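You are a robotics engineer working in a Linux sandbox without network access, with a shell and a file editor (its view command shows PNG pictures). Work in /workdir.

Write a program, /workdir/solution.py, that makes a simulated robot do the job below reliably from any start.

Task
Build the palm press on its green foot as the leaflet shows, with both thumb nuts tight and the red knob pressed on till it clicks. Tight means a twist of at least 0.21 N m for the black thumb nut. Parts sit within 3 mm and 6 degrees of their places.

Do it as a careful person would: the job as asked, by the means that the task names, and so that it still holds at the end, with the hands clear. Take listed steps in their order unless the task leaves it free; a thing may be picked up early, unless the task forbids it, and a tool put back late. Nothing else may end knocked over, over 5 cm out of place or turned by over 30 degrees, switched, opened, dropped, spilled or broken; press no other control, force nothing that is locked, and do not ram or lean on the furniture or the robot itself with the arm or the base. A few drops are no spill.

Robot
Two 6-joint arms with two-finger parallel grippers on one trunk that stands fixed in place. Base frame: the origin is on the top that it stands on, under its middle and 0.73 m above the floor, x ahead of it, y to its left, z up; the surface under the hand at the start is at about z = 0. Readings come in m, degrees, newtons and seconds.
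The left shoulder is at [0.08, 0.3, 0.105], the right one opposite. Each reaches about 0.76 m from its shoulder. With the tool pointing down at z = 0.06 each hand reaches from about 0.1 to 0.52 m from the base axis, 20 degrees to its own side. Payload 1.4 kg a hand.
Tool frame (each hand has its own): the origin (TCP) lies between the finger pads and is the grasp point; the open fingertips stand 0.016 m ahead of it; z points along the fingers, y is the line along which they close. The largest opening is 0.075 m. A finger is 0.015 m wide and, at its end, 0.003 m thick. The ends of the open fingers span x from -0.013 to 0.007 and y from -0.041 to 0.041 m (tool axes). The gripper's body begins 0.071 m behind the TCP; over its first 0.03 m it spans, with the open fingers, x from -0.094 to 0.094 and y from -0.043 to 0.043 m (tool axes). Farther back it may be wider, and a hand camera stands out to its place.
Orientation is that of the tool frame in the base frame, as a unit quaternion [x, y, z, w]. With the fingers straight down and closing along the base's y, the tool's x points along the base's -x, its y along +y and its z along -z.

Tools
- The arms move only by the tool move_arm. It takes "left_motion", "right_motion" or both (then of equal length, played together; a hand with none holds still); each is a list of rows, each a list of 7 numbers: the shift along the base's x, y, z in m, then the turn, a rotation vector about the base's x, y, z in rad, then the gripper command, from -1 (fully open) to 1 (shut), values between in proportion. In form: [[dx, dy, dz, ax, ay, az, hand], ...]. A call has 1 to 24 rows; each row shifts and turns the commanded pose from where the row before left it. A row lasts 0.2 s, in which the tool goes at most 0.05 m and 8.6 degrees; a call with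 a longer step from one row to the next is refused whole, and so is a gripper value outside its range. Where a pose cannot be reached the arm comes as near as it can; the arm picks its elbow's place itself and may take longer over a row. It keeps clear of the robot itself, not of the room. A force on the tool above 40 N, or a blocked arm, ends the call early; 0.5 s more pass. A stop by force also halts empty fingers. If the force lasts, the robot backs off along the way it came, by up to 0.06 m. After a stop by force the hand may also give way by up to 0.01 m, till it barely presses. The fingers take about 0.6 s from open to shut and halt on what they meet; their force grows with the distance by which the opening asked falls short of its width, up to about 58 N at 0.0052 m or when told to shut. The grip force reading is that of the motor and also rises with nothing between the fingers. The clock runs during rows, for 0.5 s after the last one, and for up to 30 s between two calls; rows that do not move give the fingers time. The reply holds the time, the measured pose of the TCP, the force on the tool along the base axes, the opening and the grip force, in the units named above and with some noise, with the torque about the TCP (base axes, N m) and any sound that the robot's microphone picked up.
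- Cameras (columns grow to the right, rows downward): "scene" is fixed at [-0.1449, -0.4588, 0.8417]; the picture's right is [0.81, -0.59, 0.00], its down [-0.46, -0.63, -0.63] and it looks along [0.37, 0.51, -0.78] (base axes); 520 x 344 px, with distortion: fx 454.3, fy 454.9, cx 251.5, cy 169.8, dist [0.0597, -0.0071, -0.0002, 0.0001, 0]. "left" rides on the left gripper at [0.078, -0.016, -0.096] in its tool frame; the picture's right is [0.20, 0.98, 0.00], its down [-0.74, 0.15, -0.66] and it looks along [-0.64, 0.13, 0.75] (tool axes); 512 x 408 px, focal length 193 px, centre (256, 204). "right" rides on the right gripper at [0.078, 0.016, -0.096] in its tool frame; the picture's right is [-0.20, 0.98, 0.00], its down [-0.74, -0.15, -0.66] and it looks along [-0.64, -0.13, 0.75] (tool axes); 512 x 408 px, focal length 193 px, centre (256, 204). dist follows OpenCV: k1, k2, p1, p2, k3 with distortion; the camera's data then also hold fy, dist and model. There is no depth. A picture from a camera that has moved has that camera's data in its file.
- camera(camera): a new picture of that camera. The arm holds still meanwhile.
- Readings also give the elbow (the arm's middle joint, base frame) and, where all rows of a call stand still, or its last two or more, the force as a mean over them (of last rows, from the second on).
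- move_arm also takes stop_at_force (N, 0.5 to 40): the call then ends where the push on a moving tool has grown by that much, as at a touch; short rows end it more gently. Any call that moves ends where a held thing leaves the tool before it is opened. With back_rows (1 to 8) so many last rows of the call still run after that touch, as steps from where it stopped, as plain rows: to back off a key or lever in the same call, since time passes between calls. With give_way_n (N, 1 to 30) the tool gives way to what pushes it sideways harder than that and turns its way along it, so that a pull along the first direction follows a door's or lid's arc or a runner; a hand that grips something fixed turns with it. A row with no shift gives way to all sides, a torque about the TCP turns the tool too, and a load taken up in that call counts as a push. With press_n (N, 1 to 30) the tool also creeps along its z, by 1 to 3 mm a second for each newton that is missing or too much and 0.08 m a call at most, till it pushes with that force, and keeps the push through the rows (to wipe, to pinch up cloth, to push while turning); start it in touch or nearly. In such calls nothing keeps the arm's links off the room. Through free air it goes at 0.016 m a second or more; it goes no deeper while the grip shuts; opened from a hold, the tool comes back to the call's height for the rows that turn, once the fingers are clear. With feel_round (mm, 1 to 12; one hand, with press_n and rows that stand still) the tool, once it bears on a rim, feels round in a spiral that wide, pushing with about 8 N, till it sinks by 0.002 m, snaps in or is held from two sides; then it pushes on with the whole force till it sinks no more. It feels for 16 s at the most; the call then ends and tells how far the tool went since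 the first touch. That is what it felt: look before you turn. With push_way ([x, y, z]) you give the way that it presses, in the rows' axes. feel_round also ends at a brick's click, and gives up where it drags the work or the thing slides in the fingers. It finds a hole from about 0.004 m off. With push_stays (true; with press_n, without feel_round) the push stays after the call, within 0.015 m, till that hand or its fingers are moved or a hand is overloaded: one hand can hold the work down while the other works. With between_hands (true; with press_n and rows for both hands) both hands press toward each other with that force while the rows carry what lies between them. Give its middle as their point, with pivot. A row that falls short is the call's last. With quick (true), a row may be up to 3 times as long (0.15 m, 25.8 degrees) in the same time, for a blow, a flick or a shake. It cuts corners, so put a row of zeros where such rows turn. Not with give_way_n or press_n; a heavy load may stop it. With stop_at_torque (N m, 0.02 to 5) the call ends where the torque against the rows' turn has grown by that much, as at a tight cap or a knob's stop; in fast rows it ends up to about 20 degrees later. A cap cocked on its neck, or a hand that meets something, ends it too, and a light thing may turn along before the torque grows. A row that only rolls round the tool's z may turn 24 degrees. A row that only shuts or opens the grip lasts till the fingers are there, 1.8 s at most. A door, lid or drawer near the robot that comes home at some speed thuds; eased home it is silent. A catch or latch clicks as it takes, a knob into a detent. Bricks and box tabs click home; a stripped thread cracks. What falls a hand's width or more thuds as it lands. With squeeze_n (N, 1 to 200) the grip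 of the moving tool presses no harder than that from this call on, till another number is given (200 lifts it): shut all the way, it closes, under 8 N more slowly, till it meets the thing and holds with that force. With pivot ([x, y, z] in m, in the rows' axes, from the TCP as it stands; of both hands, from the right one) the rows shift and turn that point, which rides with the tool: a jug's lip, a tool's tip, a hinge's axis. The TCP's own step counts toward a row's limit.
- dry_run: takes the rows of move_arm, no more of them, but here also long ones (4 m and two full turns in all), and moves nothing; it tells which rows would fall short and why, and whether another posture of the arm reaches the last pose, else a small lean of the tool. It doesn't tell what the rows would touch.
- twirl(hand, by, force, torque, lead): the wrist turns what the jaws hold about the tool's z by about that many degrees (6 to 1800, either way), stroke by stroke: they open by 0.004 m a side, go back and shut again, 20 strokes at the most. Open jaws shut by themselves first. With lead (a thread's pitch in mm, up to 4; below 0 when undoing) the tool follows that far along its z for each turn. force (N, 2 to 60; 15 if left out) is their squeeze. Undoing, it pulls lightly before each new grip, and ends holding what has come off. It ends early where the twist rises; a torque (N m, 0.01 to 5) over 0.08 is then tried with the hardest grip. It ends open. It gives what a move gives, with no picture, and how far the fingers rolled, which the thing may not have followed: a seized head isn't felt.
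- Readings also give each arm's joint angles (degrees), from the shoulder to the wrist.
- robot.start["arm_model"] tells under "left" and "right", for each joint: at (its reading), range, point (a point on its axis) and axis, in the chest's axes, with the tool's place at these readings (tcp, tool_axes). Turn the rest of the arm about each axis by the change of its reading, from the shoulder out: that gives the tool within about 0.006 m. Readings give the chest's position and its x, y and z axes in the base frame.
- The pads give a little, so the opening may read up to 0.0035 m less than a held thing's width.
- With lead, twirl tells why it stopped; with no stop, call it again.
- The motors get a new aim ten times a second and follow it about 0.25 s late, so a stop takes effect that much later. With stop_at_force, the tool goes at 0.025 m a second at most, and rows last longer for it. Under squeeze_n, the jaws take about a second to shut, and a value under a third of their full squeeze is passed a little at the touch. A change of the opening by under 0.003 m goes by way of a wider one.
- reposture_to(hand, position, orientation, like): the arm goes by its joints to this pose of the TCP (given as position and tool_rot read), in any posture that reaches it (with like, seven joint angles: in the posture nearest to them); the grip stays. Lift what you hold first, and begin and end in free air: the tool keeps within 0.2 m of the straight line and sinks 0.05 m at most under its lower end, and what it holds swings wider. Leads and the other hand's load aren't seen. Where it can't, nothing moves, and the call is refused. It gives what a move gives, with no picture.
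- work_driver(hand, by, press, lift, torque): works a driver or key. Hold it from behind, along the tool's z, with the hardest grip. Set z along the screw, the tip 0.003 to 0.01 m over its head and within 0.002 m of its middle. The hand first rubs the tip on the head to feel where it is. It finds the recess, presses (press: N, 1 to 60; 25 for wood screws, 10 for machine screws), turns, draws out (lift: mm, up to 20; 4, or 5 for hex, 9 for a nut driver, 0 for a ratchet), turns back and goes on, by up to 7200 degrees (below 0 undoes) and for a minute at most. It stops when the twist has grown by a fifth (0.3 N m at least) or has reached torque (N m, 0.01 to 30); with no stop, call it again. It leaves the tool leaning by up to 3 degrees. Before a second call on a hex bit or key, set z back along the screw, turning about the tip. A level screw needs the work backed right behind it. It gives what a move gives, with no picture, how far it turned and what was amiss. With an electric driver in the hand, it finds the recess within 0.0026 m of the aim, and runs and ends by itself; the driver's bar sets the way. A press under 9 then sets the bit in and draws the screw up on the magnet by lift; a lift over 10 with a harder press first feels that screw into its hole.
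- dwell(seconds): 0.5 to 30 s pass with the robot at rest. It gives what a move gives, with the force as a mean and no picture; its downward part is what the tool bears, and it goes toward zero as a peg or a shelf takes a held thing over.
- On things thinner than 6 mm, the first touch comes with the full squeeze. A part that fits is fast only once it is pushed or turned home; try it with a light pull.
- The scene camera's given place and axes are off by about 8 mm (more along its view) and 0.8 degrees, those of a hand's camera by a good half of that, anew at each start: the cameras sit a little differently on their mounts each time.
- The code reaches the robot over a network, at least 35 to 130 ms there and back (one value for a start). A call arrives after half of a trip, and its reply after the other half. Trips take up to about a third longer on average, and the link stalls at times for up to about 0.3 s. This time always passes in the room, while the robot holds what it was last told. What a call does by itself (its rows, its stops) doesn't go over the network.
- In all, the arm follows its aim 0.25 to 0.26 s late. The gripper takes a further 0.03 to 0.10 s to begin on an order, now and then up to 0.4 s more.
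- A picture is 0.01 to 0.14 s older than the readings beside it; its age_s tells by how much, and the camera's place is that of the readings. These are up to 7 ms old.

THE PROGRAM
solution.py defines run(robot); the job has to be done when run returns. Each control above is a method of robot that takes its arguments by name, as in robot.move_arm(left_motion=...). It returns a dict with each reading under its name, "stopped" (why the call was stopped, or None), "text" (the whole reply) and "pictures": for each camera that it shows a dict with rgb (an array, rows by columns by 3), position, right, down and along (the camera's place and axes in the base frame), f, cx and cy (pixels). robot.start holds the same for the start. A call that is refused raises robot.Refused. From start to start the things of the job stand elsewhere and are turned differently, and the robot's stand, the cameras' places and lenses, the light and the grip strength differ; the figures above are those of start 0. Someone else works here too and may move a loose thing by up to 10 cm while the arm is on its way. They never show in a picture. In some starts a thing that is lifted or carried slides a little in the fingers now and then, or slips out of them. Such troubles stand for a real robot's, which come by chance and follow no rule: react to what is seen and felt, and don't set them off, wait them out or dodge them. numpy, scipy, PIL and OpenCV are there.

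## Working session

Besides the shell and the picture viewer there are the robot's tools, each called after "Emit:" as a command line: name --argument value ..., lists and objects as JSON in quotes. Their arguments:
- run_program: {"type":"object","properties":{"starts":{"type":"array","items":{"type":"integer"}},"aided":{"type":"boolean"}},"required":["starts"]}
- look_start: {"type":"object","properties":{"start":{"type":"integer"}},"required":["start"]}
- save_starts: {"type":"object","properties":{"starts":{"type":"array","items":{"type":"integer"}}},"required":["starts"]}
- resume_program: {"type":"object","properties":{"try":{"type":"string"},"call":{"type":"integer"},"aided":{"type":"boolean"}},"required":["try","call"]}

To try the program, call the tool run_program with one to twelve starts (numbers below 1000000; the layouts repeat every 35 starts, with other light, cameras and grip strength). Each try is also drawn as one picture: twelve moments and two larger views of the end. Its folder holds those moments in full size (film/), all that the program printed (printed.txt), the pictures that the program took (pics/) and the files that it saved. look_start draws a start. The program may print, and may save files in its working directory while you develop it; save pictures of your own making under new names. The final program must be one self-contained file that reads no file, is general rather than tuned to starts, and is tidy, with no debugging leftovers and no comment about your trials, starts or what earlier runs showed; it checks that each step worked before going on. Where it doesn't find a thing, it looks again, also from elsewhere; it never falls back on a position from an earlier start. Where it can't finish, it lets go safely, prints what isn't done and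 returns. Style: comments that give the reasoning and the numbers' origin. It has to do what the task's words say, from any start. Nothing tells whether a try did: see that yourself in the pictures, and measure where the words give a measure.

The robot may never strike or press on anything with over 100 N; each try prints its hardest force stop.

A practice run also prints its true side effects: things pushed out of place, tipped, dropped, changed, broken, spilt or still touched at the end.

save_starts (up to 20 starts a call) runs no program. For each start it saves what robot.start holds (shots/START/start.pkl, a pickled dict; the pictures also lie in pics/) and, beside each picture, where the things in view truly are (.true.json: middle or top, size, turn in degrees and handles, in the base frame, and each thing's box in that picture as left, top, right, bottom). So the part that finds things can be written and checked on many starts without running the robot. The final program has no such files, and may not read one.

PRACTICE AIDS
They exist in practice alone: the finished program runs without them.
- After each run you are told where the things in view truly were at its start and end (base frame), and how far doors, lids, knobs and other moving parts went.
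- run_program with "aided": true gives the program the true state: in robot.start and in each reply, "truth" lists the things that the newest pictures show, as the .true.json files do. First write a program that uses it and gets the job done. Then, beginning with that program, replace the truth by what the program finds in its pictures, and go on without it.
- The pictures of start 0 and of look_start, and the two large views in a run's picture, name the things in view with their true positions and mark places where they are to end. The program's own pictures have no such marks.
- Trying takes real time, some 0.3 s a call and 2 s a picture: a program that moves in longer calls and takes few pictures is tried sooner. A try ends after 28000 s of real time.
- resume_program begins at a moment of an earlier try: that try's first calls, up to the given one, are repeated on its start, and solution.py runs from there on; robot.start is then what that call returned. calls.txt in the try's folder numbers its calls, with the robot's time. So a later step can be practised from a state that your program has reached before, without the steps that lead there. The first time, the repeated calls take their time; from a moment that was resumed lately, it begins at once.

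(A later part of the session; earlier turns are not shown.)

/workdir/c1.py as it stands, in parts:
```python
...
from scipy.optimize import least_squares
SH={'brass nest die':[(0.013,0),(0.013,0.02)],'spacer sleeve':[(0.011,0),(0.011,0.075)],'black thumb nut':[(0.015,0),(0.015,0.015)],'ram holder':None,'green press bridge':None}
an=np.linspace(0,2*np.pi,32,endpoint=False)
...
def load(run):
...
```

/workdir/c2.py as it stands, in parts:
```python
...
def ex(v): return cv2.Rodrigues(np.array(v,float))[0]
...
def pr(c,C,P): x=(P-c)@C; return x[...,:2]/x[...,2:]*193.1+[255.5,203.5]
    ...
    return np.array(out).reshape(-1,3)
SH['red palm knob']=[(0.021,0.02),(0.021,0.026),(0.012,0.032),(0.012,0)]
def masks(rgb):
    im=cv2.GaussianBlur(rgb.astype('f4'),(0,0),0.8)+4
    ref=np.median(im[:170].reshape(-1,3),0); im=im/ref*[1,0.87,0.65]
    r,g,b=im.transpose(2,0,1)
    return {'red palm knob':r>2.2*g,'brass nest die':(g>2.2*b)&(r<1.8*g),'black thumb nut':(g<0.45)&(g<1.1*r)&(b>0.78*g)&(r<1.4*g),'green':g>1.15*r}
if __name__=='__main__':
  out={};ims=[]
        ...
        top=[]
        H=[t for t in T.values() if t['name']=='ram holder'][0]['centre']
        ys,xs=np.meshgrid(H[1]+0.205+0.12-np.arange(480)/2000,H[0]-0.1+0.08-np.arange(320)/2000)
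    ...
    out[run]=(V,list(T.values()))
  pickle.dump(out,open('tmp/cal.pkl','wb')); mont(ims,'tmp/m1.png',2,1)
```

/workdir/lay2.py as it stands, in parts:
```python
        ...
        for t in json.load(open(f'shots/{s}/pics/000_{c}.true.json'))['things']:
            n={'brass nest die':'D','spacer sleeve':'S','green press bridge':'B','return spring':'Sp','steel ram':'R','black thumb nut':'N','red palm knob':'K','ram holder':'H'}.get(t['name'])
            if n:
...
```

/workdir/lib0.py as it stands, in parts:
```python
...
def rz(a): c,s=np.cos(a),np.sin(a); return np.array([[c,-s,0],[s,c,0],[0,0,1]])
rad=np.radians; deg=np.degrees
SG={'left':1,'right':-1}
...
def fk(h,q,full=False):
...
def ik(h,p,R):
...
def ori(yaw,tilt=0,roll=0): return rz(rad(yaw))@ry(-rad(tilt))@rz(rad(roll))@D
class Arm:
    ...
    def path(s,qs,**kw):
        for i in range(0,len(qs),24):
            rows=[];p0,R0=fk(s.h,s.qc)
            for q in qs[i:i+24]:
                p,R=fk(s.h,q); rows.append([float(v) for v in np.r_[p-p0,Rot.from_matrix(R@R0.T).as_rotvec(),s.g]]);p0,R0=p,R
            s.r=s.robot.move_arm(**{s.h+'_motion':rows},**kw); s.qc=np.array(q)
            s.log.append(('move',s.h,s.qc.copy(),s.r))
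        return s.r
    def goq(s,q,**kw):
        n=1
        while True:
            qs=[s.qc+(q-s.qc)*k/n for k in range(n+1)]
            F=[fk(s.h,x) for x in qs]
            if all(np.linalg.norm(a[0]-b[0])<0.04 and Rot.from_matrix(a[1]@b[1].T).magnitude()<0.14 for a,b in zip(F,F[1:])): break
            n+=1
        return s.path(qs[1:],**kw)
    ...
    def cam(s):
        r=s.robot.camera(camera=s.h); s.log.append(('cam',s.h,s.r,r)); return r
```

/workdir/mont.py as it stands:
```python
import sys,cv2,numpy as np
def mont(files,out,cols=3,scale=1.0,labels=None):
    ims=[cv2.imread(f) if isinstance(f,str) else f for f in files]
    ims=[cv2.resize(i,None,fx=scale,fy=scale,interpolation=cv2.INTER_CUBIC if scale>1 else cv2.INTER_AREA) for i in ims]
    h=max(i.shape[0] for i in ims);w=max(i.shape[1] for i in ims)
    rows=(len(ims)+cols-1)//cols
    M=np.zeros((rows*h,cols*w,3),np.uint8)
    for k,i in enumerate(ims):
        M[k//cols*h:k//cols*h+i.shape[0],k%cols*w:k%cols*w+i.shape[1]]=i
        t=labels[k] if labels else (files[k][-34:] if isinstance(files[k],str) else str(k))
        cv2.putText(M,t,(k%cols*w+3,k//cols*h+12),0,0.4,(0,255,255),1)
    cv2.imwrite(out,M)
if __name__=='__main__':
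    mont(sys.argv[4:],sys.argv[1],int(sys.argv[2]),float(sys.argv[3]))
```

View /workdir/tmp/m1.png

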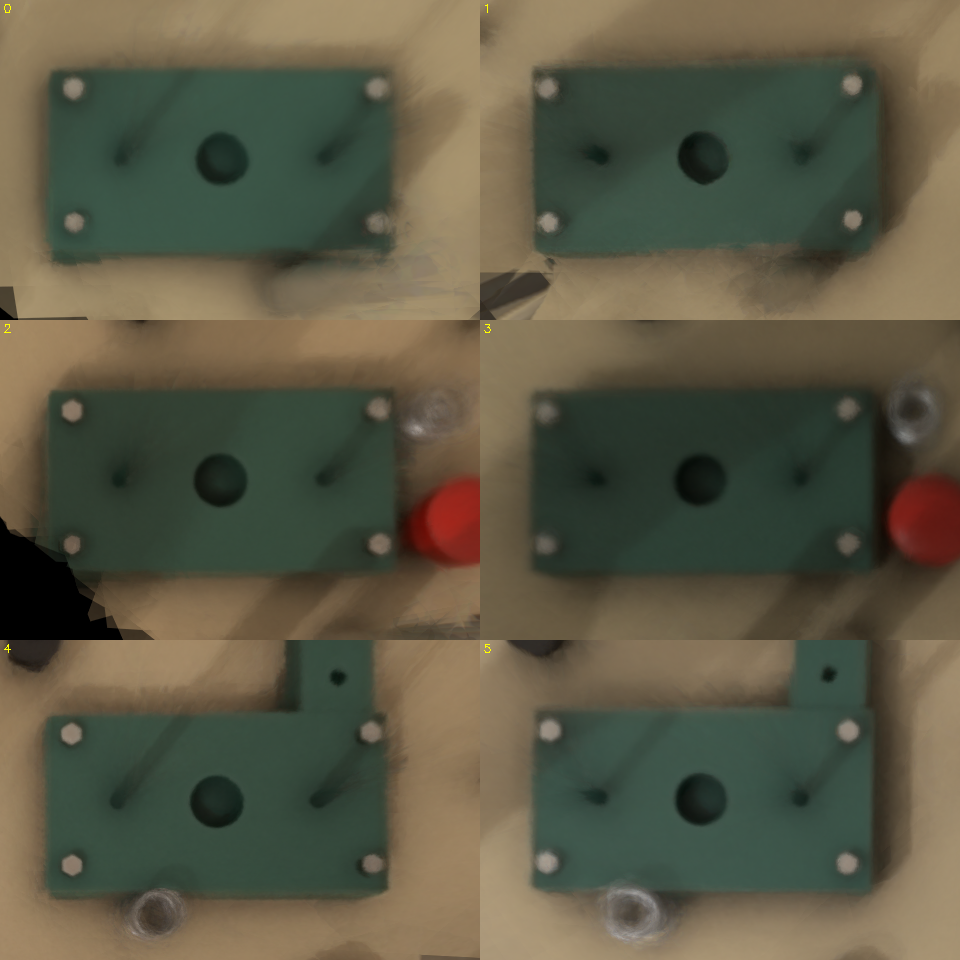

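```bash
cd /workdir; cat > c3.py <<'E'
from c2 import *
# solids: ('c',x,y,r,z0,z1) ; ('b',hx,hy,z0,z1); ('h',x,y,r,z)
def shapes(k):
    return {
 'foot':[('b',k['fx'],k['fy'],0,k['fz']),('h',0,0,k['pr'],k['fz'])]+[('c',0,s*k['sy'],k['sr'],k['fz'],k['sz']) for s in(-1,1)]+[('c',a*k['bx'],b*k['by'],k['br'],k['fz'],k['bz']) for a in(-1,1) for b in(-1,1)],
 'brass nest die':[('c',0,0,k['dr'],0,k['dz']),('h',0,0,k['dh'],k['dz'])],
 'spacer sleeve':[('c',0,0,k['lr'],0,k['lz']),('h',0,0,k['lh'],k['lz'])],
 'black thumb nut':[('c',0,0,k['nr'],0,k['nz']),('h',0,0,k['nh'],k['nz'])],
 'green press bridge':[('b',k['gx'],k['gy'],0,k['gz']),('c',0,0,k['gr'],k['gz'],k['gt']),('h',0,0,k['gi'],k['gt'])]+[('h',s*k['gs'],0,k['gh'],k['gz']) for s in(-1,1)],
 'steel ram':[('c',0,0,k['rr'],0,k['r0']),('c',0,0,k['rc'],k['r0'],k['r1']),('c',0,0,k['rp'],k['r1'],k['r2'])],
 'red palm knob':[('c',0,0,k['kr'],0,k['k0']),('c',0,0,k['kc'],k['k0'],k['k1'])],
 'ram holder':[('b',27,30,0,38)],'return spring':[('c',0,0,k['cr'],0,k['cz'])]}
K=dict(fx=45,fy=85,fz=16,pr=13.4,sy=50,sr=4,sz=120,bx=33,by=75,br=5.3,bz=19,dr=13,dz=20,dh=9,lr=11,lz=75,lh=4.5,nr=15,nz=15,nh=4.3,gx=68,gy=18,gz=12,gr=8.5,gt=24,gi=6,gs=50,gh=4.5,rr=6,r0=83,rc=14,r1=89,rp=4,r2=101,kr=12,k0=20,kc=21,k1=27,cr=12,cz=30)
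def edges(shape,eye,step=3.):
    P=[];T=[]
    def line(a,b,n): a=np.array(a);b=np.array(b);t=(np.arange(n)+1)/(n+1);P.append(a+t[:,None]*(b-a));T.append(np.tile((b-a)/np.linalg.norm(b-a),(n,1)))
    def circ(x,y,r,z,n): a=np.arange(n)*2*np.pi/n;P.append(np.c_[x+r*np.cos(a),y+r*np.sin(a),0*a+z]);T.append(np.c_[-np.sin(a),np.cos(a),0*a])
    for s in shape:
        if s[0]=='b':
            _,x,y,z0,z1=s;c=[(x,y),(-x,y),(-x,-y),(x,-y)]
            for i in range(4):
                for z in(z0,z1): line((*c[i-1],z),(*c[i],z),25)
                line((*c[i],z0),(*c[i],z1),3)
        elif s[0]=='h': circ(*s[1:],20)
        else:
            _,x,y,r,z0,z1=s;circ(x,y,r,z0,20);circ(x,y,r,z1,20)
            d=np.hypot(eye[0]-x,eye[1]-y);a=np.arctan2(eye[1]-y,eye[0]-x);b=np.arccos(min(r/d,1))
            for sg in(-1,1): e=(x+r*np.cos(a+sg*b),y+r*np.sin(a+sg*b));line((*e,z0),(*e,z1),20 if z1-z0>45 else 3)
    return np.vstack(P),np.vstack(T)
def hidden(P,eye,shape,eps=0.15):
    hid=np.zeros(len(P),bool);d=eye-P+1e-9
    def slab(i,lo,hi): a=(lo-P[:,i])/d[:,i];b=(hi-P[:,i])/d[:,i];return np.minimum(a,b),np.maximum(a,b)
    for s in shape:
        if s[0]=='h':continue
        t0,t1=slab(2,s[-2]+eps,s[-1]-eps)
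        if s[0]=='b':
            for i in(0,1): a,b=slab(i,-s[1+i]+eps,s[1+i]-eps);t0=np.maximum(t0,a);t1=np.minimum(t1,b)
        else:
            o=P[:,:2]-s[1:3];A=(d[:,:2]**2).sum(1);B=(o*d[:,:2]).sum(1);disc=B*B-A*((o*o).sum(1)-(s[3]-eps)**2)
            w=np.sqrt(np.maximum(disc,0));t0=np.maximum(t0,(-B-w)/A);t1=np.minimum(t1,(-B+w)/A)
        hid|=(np.minimum(t1,1)>np.maximum(t0,0))
    return hid
GM={'left':[(196,160),(200,170),(175,312),(250,312),(258,290),(295,290),(302,180),(312,180),(388,265),(415,318),(385,340),(375,408),(125,408),(100,335),(66,268),(120,220)],'right':[(196,176),(204,185),(211,298),(245,300),(258,325),(338,320),(310,160),(320,155),(430,235),(466,275),(425,330),(400,408),(115,408),(110,360),(68,330),(105,270)]}
def gmask(h):
    m=np.zeros((408,512),'u1');cv2.fillPoly(m,[np.array(GM[h])],1);return cv2.dilate(m,np.ones((35,35)))>0
def measure(im,u,n,rng):
    s=np.arange(-rng-1,rng+1.01,0.5);X=(u[:,None]+s[None,:,None]*n[:,None]).astype('f4')
    tt=n[:,None,::-1]*[1,-1]
    p=sum(cv2.remap(im,(X+k*tt).astype('f4'),None,cv2.INTER_CUBIC) for k in(-1,0,1))/3
    g=np.linalg.norm(p[:,2:]-p[:,:-2],axis=2);s=s[1:-1]
    pk=(g[:,1:-1]>=g[:,:-2])&(g[:,1:-1]>g[:,2:])
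    i=np.argmax(pk*g[:,1:-1]*np.exp(-(s[1:-1]/rng)**2),1)+1;r=np.arange(len(u))
    a,b,c=g[r,i-1],g[r,i],g[r,i+1]
    return s[i]+0.25*(a-c)/np.minimum(a-2*b+c,-1e-6),b*pk[r,i-1]
def geo(k,bodies,c):
    S=shapes(k);P=[];T=[];I=[]
    for i,(n,R,t) in enumerate(bodies):
        p,tt=edges(S[n],(c*1e3-t)@R);P.append(p@R.T+t);T.append(tt@R.T);I+=[i]*len(p)
    return np.vstack(P),np.vstack(T),np.array(I)
def view_eq(v,h,k,bodies,rng,keys):
    c,C=v['c'],v['C'];P,T,I=geo(k,bodies,c);S=shapes(k)
    ok=((P/1e3-c)@C)[:,2]>0.04
    for n,R,t in bodies: ok&=~hidden((P-t)@R,(c*1e3-t)@R,S[n])
    u=pr(c,C,P/1e3);ok&=(u[:,0]>5)&(u[:,0]<506)&(u[:,1]>5)&(u[:,1]<402)
    ok[ok]=~gmask(h)[u[ok,1].astype(int),u[ok,0].astype(int)]
    ok&=np.array([b[0] not in('return spring',) for b in bodies])[I]
    d=pr(c,C,(P+0.1*T)/1e3)-u;n=d[:,::-1]*[1,-1]/(np.linalg.norm(d,axis=1)[:,None]+1e-12)
    # drop edges with a near parallel neighbour
    uu=u[ok];nn=n[ok];dd=uu[:,None]-uu[None];al=np.abs((dd*nn[:,None]).sum(2));ac=np.abs((dd*nn[:,None,::-1]*[1,-1]).sum(2))
    crowd=((al>0.6)&(al<2.5)&(ac<1.5)).any(1);ok[np.nonzero(ok)[0][crowd]]=False
    u=u[ok];n=n[ok]
    if 'im' not in v: v['im']=cv2.GaussianBlur(v['rgb'].astype('f4'),(0,0),0.6).astype('f2')
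    e,g=measure(v['im'].astype('f4'),u,n,rng)
    w=g*g/(g*g+36)/(1+(e/(0.2*rng))**2)**2
    X=(P[ok]/1e3-c)@C;a=np.c_[n,-(n*X[:,:2]).sum(1)/X[:,2]]*193.1/X[:,2:]
    J=np.c_[-a,np.cross(a,X)]
    Js=[]
    for key in keys:
        k2=dict(k);k2[key]+=0.01;Js.append(((pr(c,C,geo(k2,bodies,c)[0][ok]/1e3)-u)*n).sum(1)/0.01)
    return J,np.array(Js).T,e,w,u,n,I[ok],a@C.T
if __name__=='__main__':
  out=pickle.load(open('tmp/cal.pkl','rb'));B={}
  for run,(V,T) in out.items():
    H=[t for t in T if t['name']=='ram holder'][0]['centre']
    B[run]=[('foot',np.eye(3),np.array([H[0]-0.1,H[1]+0.215,0])*1e3)]+[(t['name'],rz(rad(t['yaw'])),np.array([*t['centre'][:2],0])*1e3) for t in T if t['name'] in shapes(K)]
  for it,rng in enumerate([5,4,3,3,2,2,2]):
    keys=list(K);A=np.eye(len(keys))*1.;b=0;E=[]
    for run,(V,T) in out.items():
      AB=np.tile(np.eye(2)*1e6,(len(B[run]),1,1));bB=np.zeros((len(B[run]),2))
      for h in V:
        for v in V[h]:
            for j in range(3):
                J,Js,e,w,u,n,I,aw=view_eq(v,h,K,B[run],rng,keys if j==2 else [])
                Hh=J.T@(J*w[:,None])+np.diag([1e4]*3+[1e2]*3);dx=np.linalg.solve(Hh,J.T@(w*e))
                v['c']=v['c']+v['C']@dx[:3];v['C']=v['C']@ex(dx[3:])
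            Js=Js-J@np.linalg.solve(Hh,J.T@(Js*w[:,None]));e=e-J@dx
            A=A+Js.T@(Js*w[:,None]);b=b+Js.T@(w*e);E.append(np.median(abs(e)));v['med']=E[-1];v['H']=Hh
            for i in range(1,len(B[run])):
                m=I==i;AB[i]+=aw[m,:2].T@(aw[m,:2]*w[m,None]);bB[i]+=aw[m,:2].T@(w[m]*e[m])
      if it>2:
        for i in range(1,len(B[run])): B[run][i][2][:2]+=np.linalg.solve(AB[i],bB[i])*1e3
    dk=np.linalg.solve(A,b)*1.3
    for key,d in zip(keys,dk):K[key]+=d
    print(rng,np.percentile(E,[10,50,90,100]),flush=True)
  print({a:round(float(b),2) for a,b in K.items()})
  for run,(V,T) in out.items():
    for h in V:
      for v in V[h]: v.pop('im')
  pickle.dump((out,B,K),open('tmp/cal2.pkl','wb'))
E
time python3 c3.py
```

```text
5 [0.4302 0.5742 1.1769 2.071 ]
4 [0.2249 0.3182 0.7909 1.6027]
3 [0.1744 0.2324 0.4976 1.1042]
3 [0.1653 0.2175 0.3663 1.0585]
2 [0.1535 0.1907 0.3299 0.8008]
2 [0.1474 0.1868 0.3201 0.8293]
2 [0.146  0.1826 0.3151 0.8302]
{'fx': 44.89, 'fy': 84.88, 'fz': 17.25, 'pr': 13.17, 'sy': 50.06, 'sr': 3.7, 'sz': 121.75, 'bx': 33.02, 'by': 74.09, 'br': 5.11, 'bz': 21.5, 'dr': 12.41, 'dz': 19.97, 'dh': 10.29, 'lr': 10.97, 'lz': 74.31, 'lh': 4.32, 'nr': 14.64, 'nz': 14.0, 'nh': 3.89, 'gx': 67.81, 'gy': 17.97, 'gz': 15.52, 'gr': 8.7, 'gt': 24.24, 'gi': 6.64, 'gs': 50.0, 'gh': 3.99, 'rr': 5.61, 'r0': 81.81, 'rc': 13.93, 'r1': 89.27, 'rp': 4.61, 'r2': 99.86, 'kr': 11.19, 'k0': 15.87, 'kc': 20.73, 'k1': 24.47, 'cr': 12.0, 'cz': 30.0}
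real	4m56.880s
user	5m39.690s
sys	0m7.719s
```

```bash
cd /workdir; cat > t1.py <<'E'
from c3 import *
out,B,K=pickle.load(open('tmp/cal2.pkl','rb'))
S=shapes(K);ims=[]
for name,zc,half,yo in [('foot',118,14,50),('foot',17,22,0),('brass nest die',10,22,0),('black thumb nut',8,22,0),('green press bridge',15,30,0),('steel ram',88,22,0),('steel ram',8,22,0),('red palm knob',16,30,0),('return spring',15,26,0)]:
    C=[]
    for run,(V,T) in out.items():
        if 'start1' in run: continue
        for n,R,t in B[run]:
            if n!=name:continue
            for h in V:
                for v in V[h]:
                    P=(t+[0,yo,zc])/1e3;X=(P-v['c'])@v['C'];u=pr(v['c'],v['C'],P);r=half/1e3*193/X[2]
                    if X[2]>0 and r<u[0]<511-r and r<u[1]<400 and not gmask(h)[int(u[1]),int(u[0])] and v['med']<0.25:
                        d=v['c']-P;C.append((r*np.hypot(*d[:2])/np.linalg.norm(d),r,u,v,R,t))
    C.sort(key=lambda c:-c[0])
    for j,(_,r,u,v,R,t) in enumerate([C[0],C[0],C[1],C[2]]):
        P=(t+[0,yo,zc])/1e3;z=P-v['c'];z/=np.linalg.norm(z);x=np.cross(z,[0,0,1]);x/=np.linalg.norm(x);y=np.cross(z,x)
        g=(np.arange(220)-109.5)/110*half/1e3
        W=P+g[None,:,None]*x+g[:,None,None]*y
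        im=cv2.remap(v['rgb'][...,::-1],pr(v['c'],v['C'],W).astype('f4'),None,cv2.INTER_CUBIC).copy()
        im=(255*(im/255)**0.8).astype('u1')
        if j==1:
            eye=(v['c']*1e3-t)@R;p,_=edges(S[name],eye);p=p[~hidden(p,eye,S[name])];p=(p@R.T+t)/1e3-v['c']
            for a in np.c_[p@x,p@y]/(p@z)[:,None]*np.linalg.norm(P-v['c'])*1e3/half*110+109.5: cv2.circle(im,(round(a[0]),round(a[1])),1,(255,0,255),-1)
        ims.append(im)
mont(ims,'tmp/m1.png',8,1,['']*99)
E
python3 t1.py
```

```text
(no output)
```

View /workdir/tmp/m1.png

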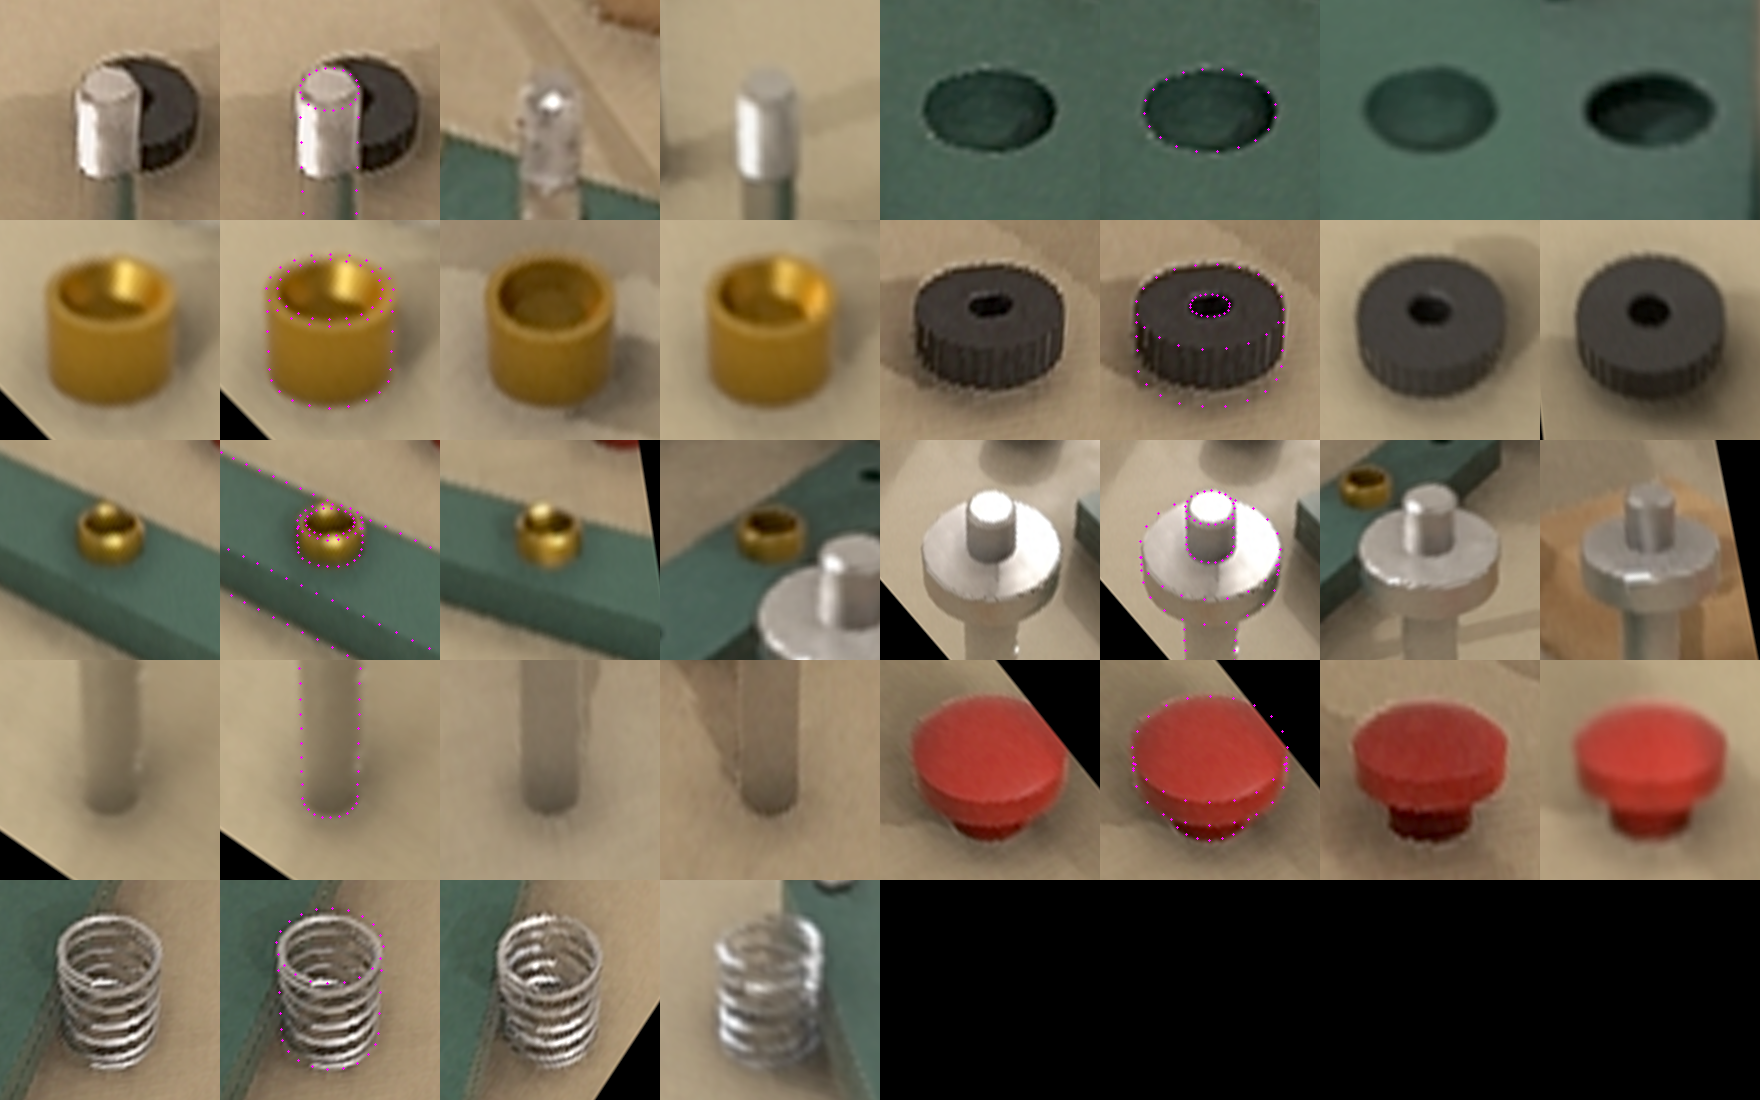

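```bash
cd /workdir; export OMP_NUM_THREADS=1 OPENBLAS_NUM_THREADS=1; python3 - <<'E'
s=open('c3.py').read()
s=s.replace("[('c',0,s*k['sy'],k['sr'],k['fz'],k['sz']) for s in(-1,1)]","[('c',0,s*k['sy'],k['sr'],k['fz'],k['s0']) for s in(-1,1)]+[('c',0,s*k['sy'],k['st'],k['s0'],k['sz']) for s in(-1,1)]")
s=s.replace("[('c',0,0,k['nr'],0,k['nz']),","[('c',0,0,k['nr'],k['n0'],k['nz']),")
s=s.replace("def edges(","K.update(fz=18,bz=22,by=74,sz=123,s0=107,st=4.1,sr=3.6,dr=12.7,dh=10.3,n0=5,nh=4,gz=16,gr=9,gi=6.6,gh=4.2,r0=81,rp=5,kr=11,k0=16,k1=25)\ndef edges(")
s=s.replace("def gmask(h):","import functools\n@functools.cache\ndef gmask(h):")
s=s.replace("  for it,rng in enumerate([5,4,3,3,2,2,2]):","  out,B,_=pickle.load(open('tmp/cal2.pkl','rb'))\n  for it,rng in enumerate([3,2,2,2,2]):").replace("if it>2:","if it>0:").replace("open('tmp/cal2.pkl','wb')","open('tmp/cal3.pkl','wb')")
open('c3.py','w').write(s)
E
time python3 c3.py
cat > c4.py <<'E'
from c3 import *
out,B,K=pickle.load(open('tmp/cal3.pkl','rb'))
def grav(h,q):
    p,R,P,A=fk(h,q,True)
    M=[(1.5,(P[1]+P[2])/2,1),(1.0,(P[2]+P[3])/2,2),(0.47,(P[3]+P[4])/2,3),(0.4,P[4]+R@[0,0,0.02],4),(0.7,P[4]+R@[0.008,0,0.08],5)]
    return np.array([sum(A[i]@np.cross(c-P[i],[0,0,-9.81*m]) for m,c,j in M if j>=i) for i in range(6)])
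def model(h,v,x):
    t=v['t'];dq=x[:6]+x[18:24]*t+x[24:30]*np.tanh(t/0.05)+x[30:36]*np.tanh((v['qc']-v['q'])/0.004)+x[36:42]*(v['q']-rad([0,0,90,70,0,0]))
    p,R=fk(h,v['q']+dq);m,M=MOUNT[h];b=np.array([0.06,0.3*SG[h],0]);E=ex(x[15:18])
    return E@(p+R@(m+x[6:9])-b)+b+x[12:15],E@R@ex(x[9:12])@M
if __name__=='__main__':
 np.set_printoptions(precision=2)
 for run,(V,T) in out.items():
  for h in V:
    W=[v for v in V[h] if v['med']<0.3]
    for v in W:v['t']=grav(h,v['q'])
    print(run,h,len(W))
    for name,use in [('off',[0,1]),('+base',[0,1,2]),('+flex',[0,1,3]),('b+f',[0,1,2,3]),('+gplay',[0,1,2,3,4]),('+dplay',[0,1,2,3,5]),('+gain',[0,1,2,3,6]),('all',range(7))]:
        sig=np.r_[[0.05]*6,[0.005]*3,[0.02]*3,[0.005]*3,[0.01]*3,[0.02]*6,[0.01]*12,[0.02]*6]
        idx=np.concatenate([np.arange(6)+6*i for i in use])
        def full(y): x=np.zeros(42);x[idx]=y;return x
        def res(y):
            r=[]
            for v in W:
                c,C=model(h,v,full(y));r.append(np.r_[(c-v['c'])*1e3,deg(cv2.Rodrigues(C@v['C'].T)[0].ravel())])
            return np.array(r)
        s=least_squares(lambda y:np.r_[(res(y)/[.4,.4,.4,.1,.1,.1]).ravel(),y/sig[idx]],np.zeros(len(idx)),loss='soft_l1',max_nfev=15)
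        x=full(s.x)
        print('  ',name,np.median(abs(res(s.x)),0)*1.48,round(s.cost))
        if name in('off','all'):print('      ',deg(x[:6]),x[6:9]*1e3,deg(x[9:12]),*([x[12:15]*1e3,deg(x[15:18]),'\n      ',*deg(x[18:].reshape(-1,6))] if name=='all' else []))
E
python3 c4.py
```

```text
3 [0.1964 0.2556 0.4103 1.1073]
2 [0.145  0.1861 0.3157 0.8462]
2 [0.1417 0.1785 0.3095 0.8274]
2 [0.1423 0.1759 0.305  0.8406]
2 [0.1419 0.1742 0.3066 0.8778]
{'fx': 44.9, 'fy': 84.89, 'fz': 17.28, 'pr': 13.17, 'sy': 50.07, 'sr': 3.71, 'sz': 121.75, 'bx': 33.03, 'by': 74.1, 'br': 5.11, 'bz': 21.52, 'dr': 12.48, 'dz': 19.83, 'dh': 10.33, 'lr': 10.97, 'lz': 74.42, 'lh': 4.52, 'nr': 14.69, 'nz': 14.05, 'nh': 3.89, 'gx': 67.88, 'gy': 17.97, 'gz': 15.47, 'gr': 8.75, 'gt': 23.68, 'gi': 6.57, 'gs': 50.05, 'gh': 4.01, 'rr': 5.64, 'r0': 81.79, 'rc': 13.97, 'r1': 89.12, 'rp': 4.83, 'r2': 99.6, 'kr': 11.23, 'k0': 15.77, 'kc': 20.72, 'k1': 24.52, 'cr': 12.0, 'cz': 30.0, 's0': 107.7, 'st': 3.88, 'n0': 4.92}
runs/005_start6 left 28
   off [1.38 1.63 1.25 0.61 0.44 0.31] 454
       [-1.69 -0.33  1.93 -2.92  2.42  2.91] [-2.06 -1.89 -6.44] [-0.12 -0.14 -0.69]
   +base [0.55 0.4  0.35 0.13 0.12 0.2 ] 106
   +flex [1.27 1.57 0.9  0.41 0.54 0.3 ] 428
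   b+f [0.66 0.28 0.29 0.08 0.11 0.21] 72
   +gplay [0.74 0.57 0.55 0.21 0.07 0.24] 142
   +dplay [0.41 0.22 0.19 0.05 0.04 0.1 ] 40
   +gain [0.52 0.22 0.25 0.1  0.09 0.17] 65
   all [0.51 0.38 0.35 0.12 0.06 0.1 ] 73
       [ 0.11  0.06 -0.07 -0.38  0.84  1.15] [-4.27 -1.35 -1.61] [-0.47 -0.14 -1.12] [-6.27 -1.78 -6.02] [ 0.24 -0.86  0.1 ] 
       [-0.    0.08 -0.12 -0.21  0.01  0.  ] [ 0.    0.06 -0.07 -0.37  0.01  0.08] [-0.15 -0.02 -0.02 -0.06  0.03 -0.1 ] [ 0.13 -0.04  0.29 -0.06 -0.03  0.05]
runs/005_start6 right 20
   off [0.62 0.86 1.04 0.1  0.14 0.2 ] 115
       [-0.03  0.21  0.45  0.37 -1.34 -1.17] [-10.23   0.12   5.58] [ 0.2  -0.33  0.09]
   +base [0.56 0.43 0.32 0.09 0.11 0.17] 60
   +flex [0.63 0.77 1.12 0.14 0.11 0.23] 103
   b+f [0.55 0.56 0.43 0.05 0.13 0.18] 64
   +gplay [0.76 1.29 0.96 0.24 0.31 0.48] 193
   +dplay [0.88 1.67 0.74 0.31 0.29 0.28] 179
   +gain [0.83 1.03 0.67 0.12 0.12 0.14] 96
   all [0.91 1.18 0.53 0.14 0.25 0.09] 125
       [-0.22 -0.04  0.04  0.07 -0.61 -0.44] [-10.23   1.17   3.64] [ 0.15 -0.36  0.43] [ 1.66  1.07 -1.11] [-0.28 -0.34 -0.21] 
       [ 0.    0.    0.17  0.02  0.05 -0.01] [-0.   -0.04  0.03  0.13  0.16 -0.11] [-0.13 -0.05 -0.    0.03  0.01 -0.1 ] [-0.15  0.02 -0.02  0.02 -0.05  0.05]
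runs/005_start1 left 30
   off [3.29 2.39 1.9  0.71 0.71 0.41] 750
       [-2.06  0.19  1.08 -2.18  1.91 -4.32] [-6.91  0.99  1.  ] [-0.2   0.21  0.35]
   +base [0.67 0.79 0.65 0.17 0.36 0.19] 204
   +flex [3.06 2.49 1.87 0.65 0.72 0.38] 742
   b+f [2.41 1.53 1.04 0.66 1.08 1.76] 946
   +gplay [1.04 1.11 0.76 0.4  0.4  0.18] 298
   +dplay [2.74 2.7  0.64 0.46 0.77 0.38] 617
   +gain [1.27 1.05 0.68 0.32 0.31 0.43] 276
   all [0.99 1.39 0.56 0.23 0.27 0.86] 362
       [-0.45  0.17  0.   -0.31  0.37 -2.86] [-7.31  8.88  3.97] [-0.1   0.06  2.79] [-0.56 -0.74 -4.77] [ 0.76 -1.2  -0.44] 
       [-0.    0.02 -0.09 -0.23 -0.05  0.01] [ 0.    0.02  0.   -0.31 -0.12  0.22] [-0.13 -0.    0.03 -0.02 -0.16  0.15] [ 0.05 -0.09 -0.01  0.02  0.09  0.29]
runs/005_start1 right 23
   off [0.87 0.43 0.99 0.22 0.18 0.26] 141
       [ 1.04  0.49 -0.1  -0.44 -2.25  3.16] [-1.22 -2.74 -4.76] [-0.21 -0.12 -0.34]
   +base [0.91 1.01 1.37 0.2  0.59 0.39] 252
   +flex [1.09 1.03 0.54 0.19 0.18 0.25] 149
   b+f [0.7  1.36 0.88 0.28 1.22 0.99] 432
   +gplay [0.78 1.15 0.92 0.26 1.17 0.96] 403
   +dplay [0.52 1.37 0.61 0.31 1.17 1.  ] 427
   +gain [1.2  0.81 1.02 0.18 0.56 0.16] 194
   all [0.61 0.58 0.92 0.19 0.32 0.14] 132
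       [ 0.39 -0.03 -0.04 -0.11 -1.3   1.61] [-0.85 -5.79 -3.58] [-0.2  -0.25 -1.56] [ 6.52 -1.28 -0.07] [-0.52 -1.06  0.38] 
       [0.   0.04 0.01 0.07 0.03 0.  ] [ 0.   -0.02 -0.04 -0.05  0.03  0.05] [-0.19 -0.02 -0.06 -0.   -0.01  0.07] [ 0.24 -0.    0.06 -0.07 -0.01 -0.1 ]
runs/005_start0 left 29
   off [1.45 1.46 1.73 0.21 0.16 0.23] 294
       [0.31 0.92 0.15 1.97 2.7  2.77] [-5.42 -3.84  7.92] [-0.15  0.17  0.08]
   +base [0.69 1.14 0.46 0.14 0.19 0.14] 161
   +flex [1.46 1.3  1.83 0.23 0.09 0.2 ] 285
   b+f [1.37 1.47 0.59 0.36 0.39 0.17] 338
   +gplay [1.27 1.37 0.53 0.35 0.25 0.18] 285
   +dplay [1.74 2.13 0.8  0.43 0.44 0.66] 490
   +gain [1.28 1.38 0.55 0.31 0.3  0.15] 268
   all [1.5  2.1  0.79 0.54 0.45 0.29] 433
       [0.58 0.09 0.08 0.21 1.23 0.96] [-5.2  -6.91  4.19] [-0.57 -0.07 -0.9 ] [ 1.75 -2.74  2.86] [ 0.5  -0.53  0.58] 
       [-0.    0.03  0.36  0.11  0.02 -0.01] [ 0.    0.09  0.08  0.21 -0.02 -0.16] [-0.08 -0.07 -0.01  0.04 -0.03 -0.25] [-0.42 -0.06 -0.07  0.05 -0.03  0.11]
runs/005_start0 right 30
   off [1.03 0.84 1.04 0.19 0.17 0.29] 265
       [-0.92  0.1   0.73  0.24  1.93  0.09] [ 5.3  -0.64 -5.41] [ 0.   -0.42  0.11]
   +base [0.56 0.65 0.48 0.12 0.15 0.15] 130
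   +flex [0.92 0.69 1.06 0.22 0.15 0.28] 259
   b+f [0.47 0.58 0.45 0.12 0.11 0.16] 131
   +gplay [0.54 0.53 0.36 0.16 0.1  0.16] 137
   +dplay [0.52 0.42 0.37 0.12 0.07 0.09] 100
   +gain [0.43 0.53 0.36 0.12 0.11 0.15] 123
   all [0.46 0.41 0.32 0.11 0.08 0.07] 94
       [-0.77  0.81 -0.01  0.42  2.66 -0.41] [ 5.15 -0.82 -3.47] [-0.08 -0.4   0.21] [ 5.73 -3.57 -0.7 ] [-0.14 -1.27  0.15] 
       [ 0.   -0.    0.08  0.37  0.9   0.04] [-0.    0.05 -0.    0.01  0.12 -0.12] [-0.18 -0.02 -0.03 -0.07 -0.11 -0.06] [-0.13  0.3  -0.02  0.24  0.32 -0.03]
real	4m10.556s
user	4m2.722s
sys	0m6.757s
```

```bash
cd /workdir; export OMP_NUM_THREADS=1 OPENBLAS_NUM_THREADS=1; cat > c5.py <<'E'
from c4 import *
np.set_printoptions(precision=2)
for run,(V,T) in out.items():
  for h in V:
    W=[v for v in V[h] if v['med']<0.3]
    for v in W:
        v['t']=grav(h,v['q']);cov=np.linalg.inv(v['H'])*0.8**2+np.diag([1e-4]*3+[7e-4]*3)**2;v['L']=np.linalg.cholesky(np.linalg.inv(cov)).T
    print(run,h,len(W));line=''
    for name,use in [('off',[0,1]),('+base',[0,1,2]),('b+flex',[0,1,2,3]),('b+gplay',[0,1,2,4]),('b+dplay',[0,1,2,5]),('b+gain',[0,1,2,6]),('b+f+d',[0,1,2,3,5]),('b+g+d',[0,1,2,4,5]),('all',range(7)),('b+f+g+d',range(6))]:
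        sig=np.r_[[0.05]*6,[0.005]*3,[0.02]*3,[0.01]*3,[0.02]*3,[0.02]*6,[0.01]*12,[0.02]*6]
        idx=np.concatenate([np.arange(6)+6*i for i in use])
        def full(y): x=np.zeros(42);x[idx]=y*sig[idx];return x
        def res(y,raw=False):
            r=[];x=full(y)
            for v in W:
                c,C=model(h,v,x);e=np.r_[(c-v['c'])@v['C'],cv2.Rodrigues(v['C'].T@C)[0].ravel()]
                tc=-MOUNT[h][0]@MOUNT[h][1]
                r.append(np.r_[(c+C@tc-v['c']-v['C']@tc)*1e3,deg(e[3:])] if raw else v['L']@e)
            return np.array(r)
        y=np.zeros(len(idx))
        for it in range(6):
            r=res(y);J=np.array([(res(y+1e-2*d)-r).ravel()/1e-2 for d in np.eye(len(y))]).T
            n2=(r**2).sum(1);w=np.repeat(1/(1+n2/(2*np.median(n2)))**2*2,6)
            y-=np.linalg.solve(J.T@(J*w[:,None])+np.eye(len(y)),J.T@(w*r.ravel())+y)
        x=full(y);line+=' %s %.1f (%.2f)'%(name,np.median((res(y)**2).sum(1)),np.median(np.linalg.norm(res(y,True)[:,:3],axis=1)))
    print(line);print('   res',np.median(abs(res(y,True)),0)*1.48)
    print('   off',deg(x[:6]),'cam',x[6:9]*1e3,deg(x[9:12]),'base',x[12:15]*1e3,deg(x[15:18]),'\n      ',*deg(x[18:36].reshape(-1,6)))
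E
python3 c5.py
```

```text
runs/005_start6 left 28
 off 156.1 (2.45) +base 23.1 (0.75) b+flex 17.9 (0.68) b+gplay 24.5 (0.79) b+dplay 11.9 (0.66) b+gain 13.9 (0.64) b+f+d 7.6 (0.58) b+g+d 12.0 (0.66) all 6.0 (0.53) b+f+g+d 7.1 (0.54)
   res [0.59 0.28 0.26 0.08 0.09 0.08]
   off [-0.18  0.62 -0.65 -2.1   0.9   2.27] cam [-3.9   0.32  0.89] [-0.42  0.   -0.34] base [-5.54  0.39  0.86] [-0.06 -1.3  -0.01] 
       [0.   0.06 0.19 0.2  0.57 0.14] [ 0.    0.03 -0.03 -0.07  0.07  0.  ] [-0.17 -0.05 -0.03 -0.01 -0.04 -0.06]
runs/005_start6 right 20
 off 64.2 (1.37) +base 23.8 (0.78) b+flex 12.1 (0.57) b+gplay 17.6 (0.68) b+dplay 7.3 (0.55) b+gain 11.5 (0.64) b+f+d 2.7 (0.31) b+g+d 5.6 (0.54) all 1.3 (0.21) b+f+g+d 2.2 (0.30)
   res [0.18 0.16 0.28 0.06 0.08 0.03]
   off [ 0.28 -0.03  0.74  0.34 -0.92 -1.72] cam [-10.41   0.26   6.02] [ 0.22 -0.4   0.09] base [ 6.73 -0.18 -0.82] [ 0.2  -0.9   0.05] 
       [ 0.    0.06  0.03  0.3   0.43 -0.04] [ 0.   -0.    0.03 -0.    0.08 -0.04] [-0.18 -0.05 -0.02 -0.01 -0.03 -0.07]
runs/005_start1 left 30
 off 252.5 (3.28) +base 18.4 (0.61) b+flex 13.3 (0.62) b+gplay 16.4 (0.66) b+dplay 8.9 (0.56) b+gain 12.0 (0.64) b+f+d 6.6 (0.45) b+g+d 8.7 (0.49) all 4.0 (0.41) b+f+g+d 6.5 (0.41)
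   res [0.27 0.27 0.23 0.06 0.14 0.05]
   off [ 0.06  0.55  0.13 -1.29  0.09 -5.66] cam [-6.93  4.16  4.6 ] [-0.28  0.39  0.54] base [-1.64 -5.04 -0.53] [ 0.07 -1.56  0.02] 
       [0.   0.05 0.07 0.05 0.46 0.14] [ 0.    0.07  0.01 -0.2   0.02  0.04] [-0.18 -0.09 -0.02 -0.02 -0.09 -0.02]
runs/005_start1 right 23
 off 50.9 (1.41) +base 29.4 (0.85) b+flex 15.4 (0.72) b+gplay 23.0 (0.93) b+dplay 8.8 (0.49) b+gain 17.8 (0.83) b+f+d 4.9 (0.46) b+g+d 7.9 (0.50) all 3.3 (0.39) b+f+g+d 3.0 (0.36)
   res [0.34 0.3  0.26 0.1  0.06 0.04]
   off [ 0.37  0.14 -0.43  0.   -1.56  3.67] cam [-1.36 -2.91 -3.82] [-0.2  -0.23 -0.28] base [ 1.14  4.81 -2.03] [ 0.3  -0.66  0.06] 
       [0.   0.04 0.08 0.27 0.32 0.01] [ 0.    0.01 -0.02  0.07  0.19 -0.03] [-0.2  -0.05 -0.04 -0.02 -0.06 -0.08]
runs/005_start0 left 29
 off 155.5 (2.31) +base 14.4 (0.73) b+flex 12.1 (0.60) b+gplay 15.0 (0.80) b+dplay 9.5 (0.53) b+gain 11.6 (0.59) b+f+d 7.5 (0.49) b+g+d 8.0 (0.51) all 6.0 (0.49) b+f+g+d 7.3 (0.49)
   res [0.38 0.27 0.26 0.08 0.08 0.05]
   off [-0.45  0.32  0.31  2.2   1.96  3.77] cam [-5.27 -3.47  5.93] [-0.1   0.18 -0.14] base [14.01  0.68 -3.4 ] [ 0.15 -1.4  -0.07] 
       [0.   0.04 0.08 0.22 0.37 0.12] [0.   0.01 0.01 0.08 0.1  0.07] [-0.14 -0.04 -0.01 -0.01 -0.04 -0.05]
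runs/005_start0 right 30
 off 69.3 (1.55) +base 18.0 (0.77) b+flex 13.9 (0.73) b+gplay 19.0 (0.78) b+dplay 7.9 (0.54) b+gain 13.9 (0.66) b+f+d 5.8 (0.54) b+g+d 8.3 (0.54) all 6.8 (0.58) b+f+g+d 6.7 (0.55)
   res [0.37 0.26 0.35 0.08 0.08 0.05]
   off [-0.67  0.62 -0.15  0.79  2.72 -0.34] cam [ 5.27 -0.98 -3.6 ] [-0.05 -0.46  0.24] base [ 5.83 -3.49 -2.34] [-0.25 -1.29 -0.11] 
       [0.   0.03 0.03 0.29 0.39 0.07] [ 0.    0.06 -0.    0.04  0.09 -0.  ] [-0.18 -0.03 -0.04 -0.03 -0.07 -0.05]
```

```bash
cd /workdir
cat > e1.py <<'E'
def run(robot):
    log=[]
    arms={h:Arm(robot,h,log) for h in SG}
    for h in SG:
        a=arms[h]
        a.goq(ik(h,[0.3,0.3*SG[h],0.25],ori(0,40)))
        a.goq(ik(h,[0.4,0.3*SG[h],0.45],ori(0,120)))
        for g in [-1,-0.5,0,0.5,0.9,1,-1]:
            a.g=g;a.path([a.qc]*4);a.cam()
        a.goq(ik(h,[0.3,0.3*SG[h],0.25],ori(0,40)))
    log.append(('mark','ramp'))
    a.goq(ik(h,[0.3,-0.2,0.18],ori(23,25)))
    for s in [1,-1,1]:
        for k in range(24): a.path([a.qc+s*rad([0.08,0.15,-0.15,0.15,0.15,0.15])])
    log.append(('mark','dither'))
    q0=a.qc.copy(); rng=np.random.default_rng(0)
    for k in range(12):
        q=q0+rng.normal(0,0.02,6); a.goq(q)
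        n=12
        if k%2: a.path([q+rad([0.6,1.4,-1.4,1.2,1.2,1.2])*1.5*(1-i/n)*(-1)**i for i in range(n+1)])
        else: a.path([q+rad([0.6,1.4,-1.4,1.2,1.2,1.2])*1.2*(1-i/23)*(-1)**(i//2) for i in range(24)])
    pickle.dump(log,open('log.pkl','wb'))
E
cat lib0.py e1.py > solution.py
```

```text
(no output)
```

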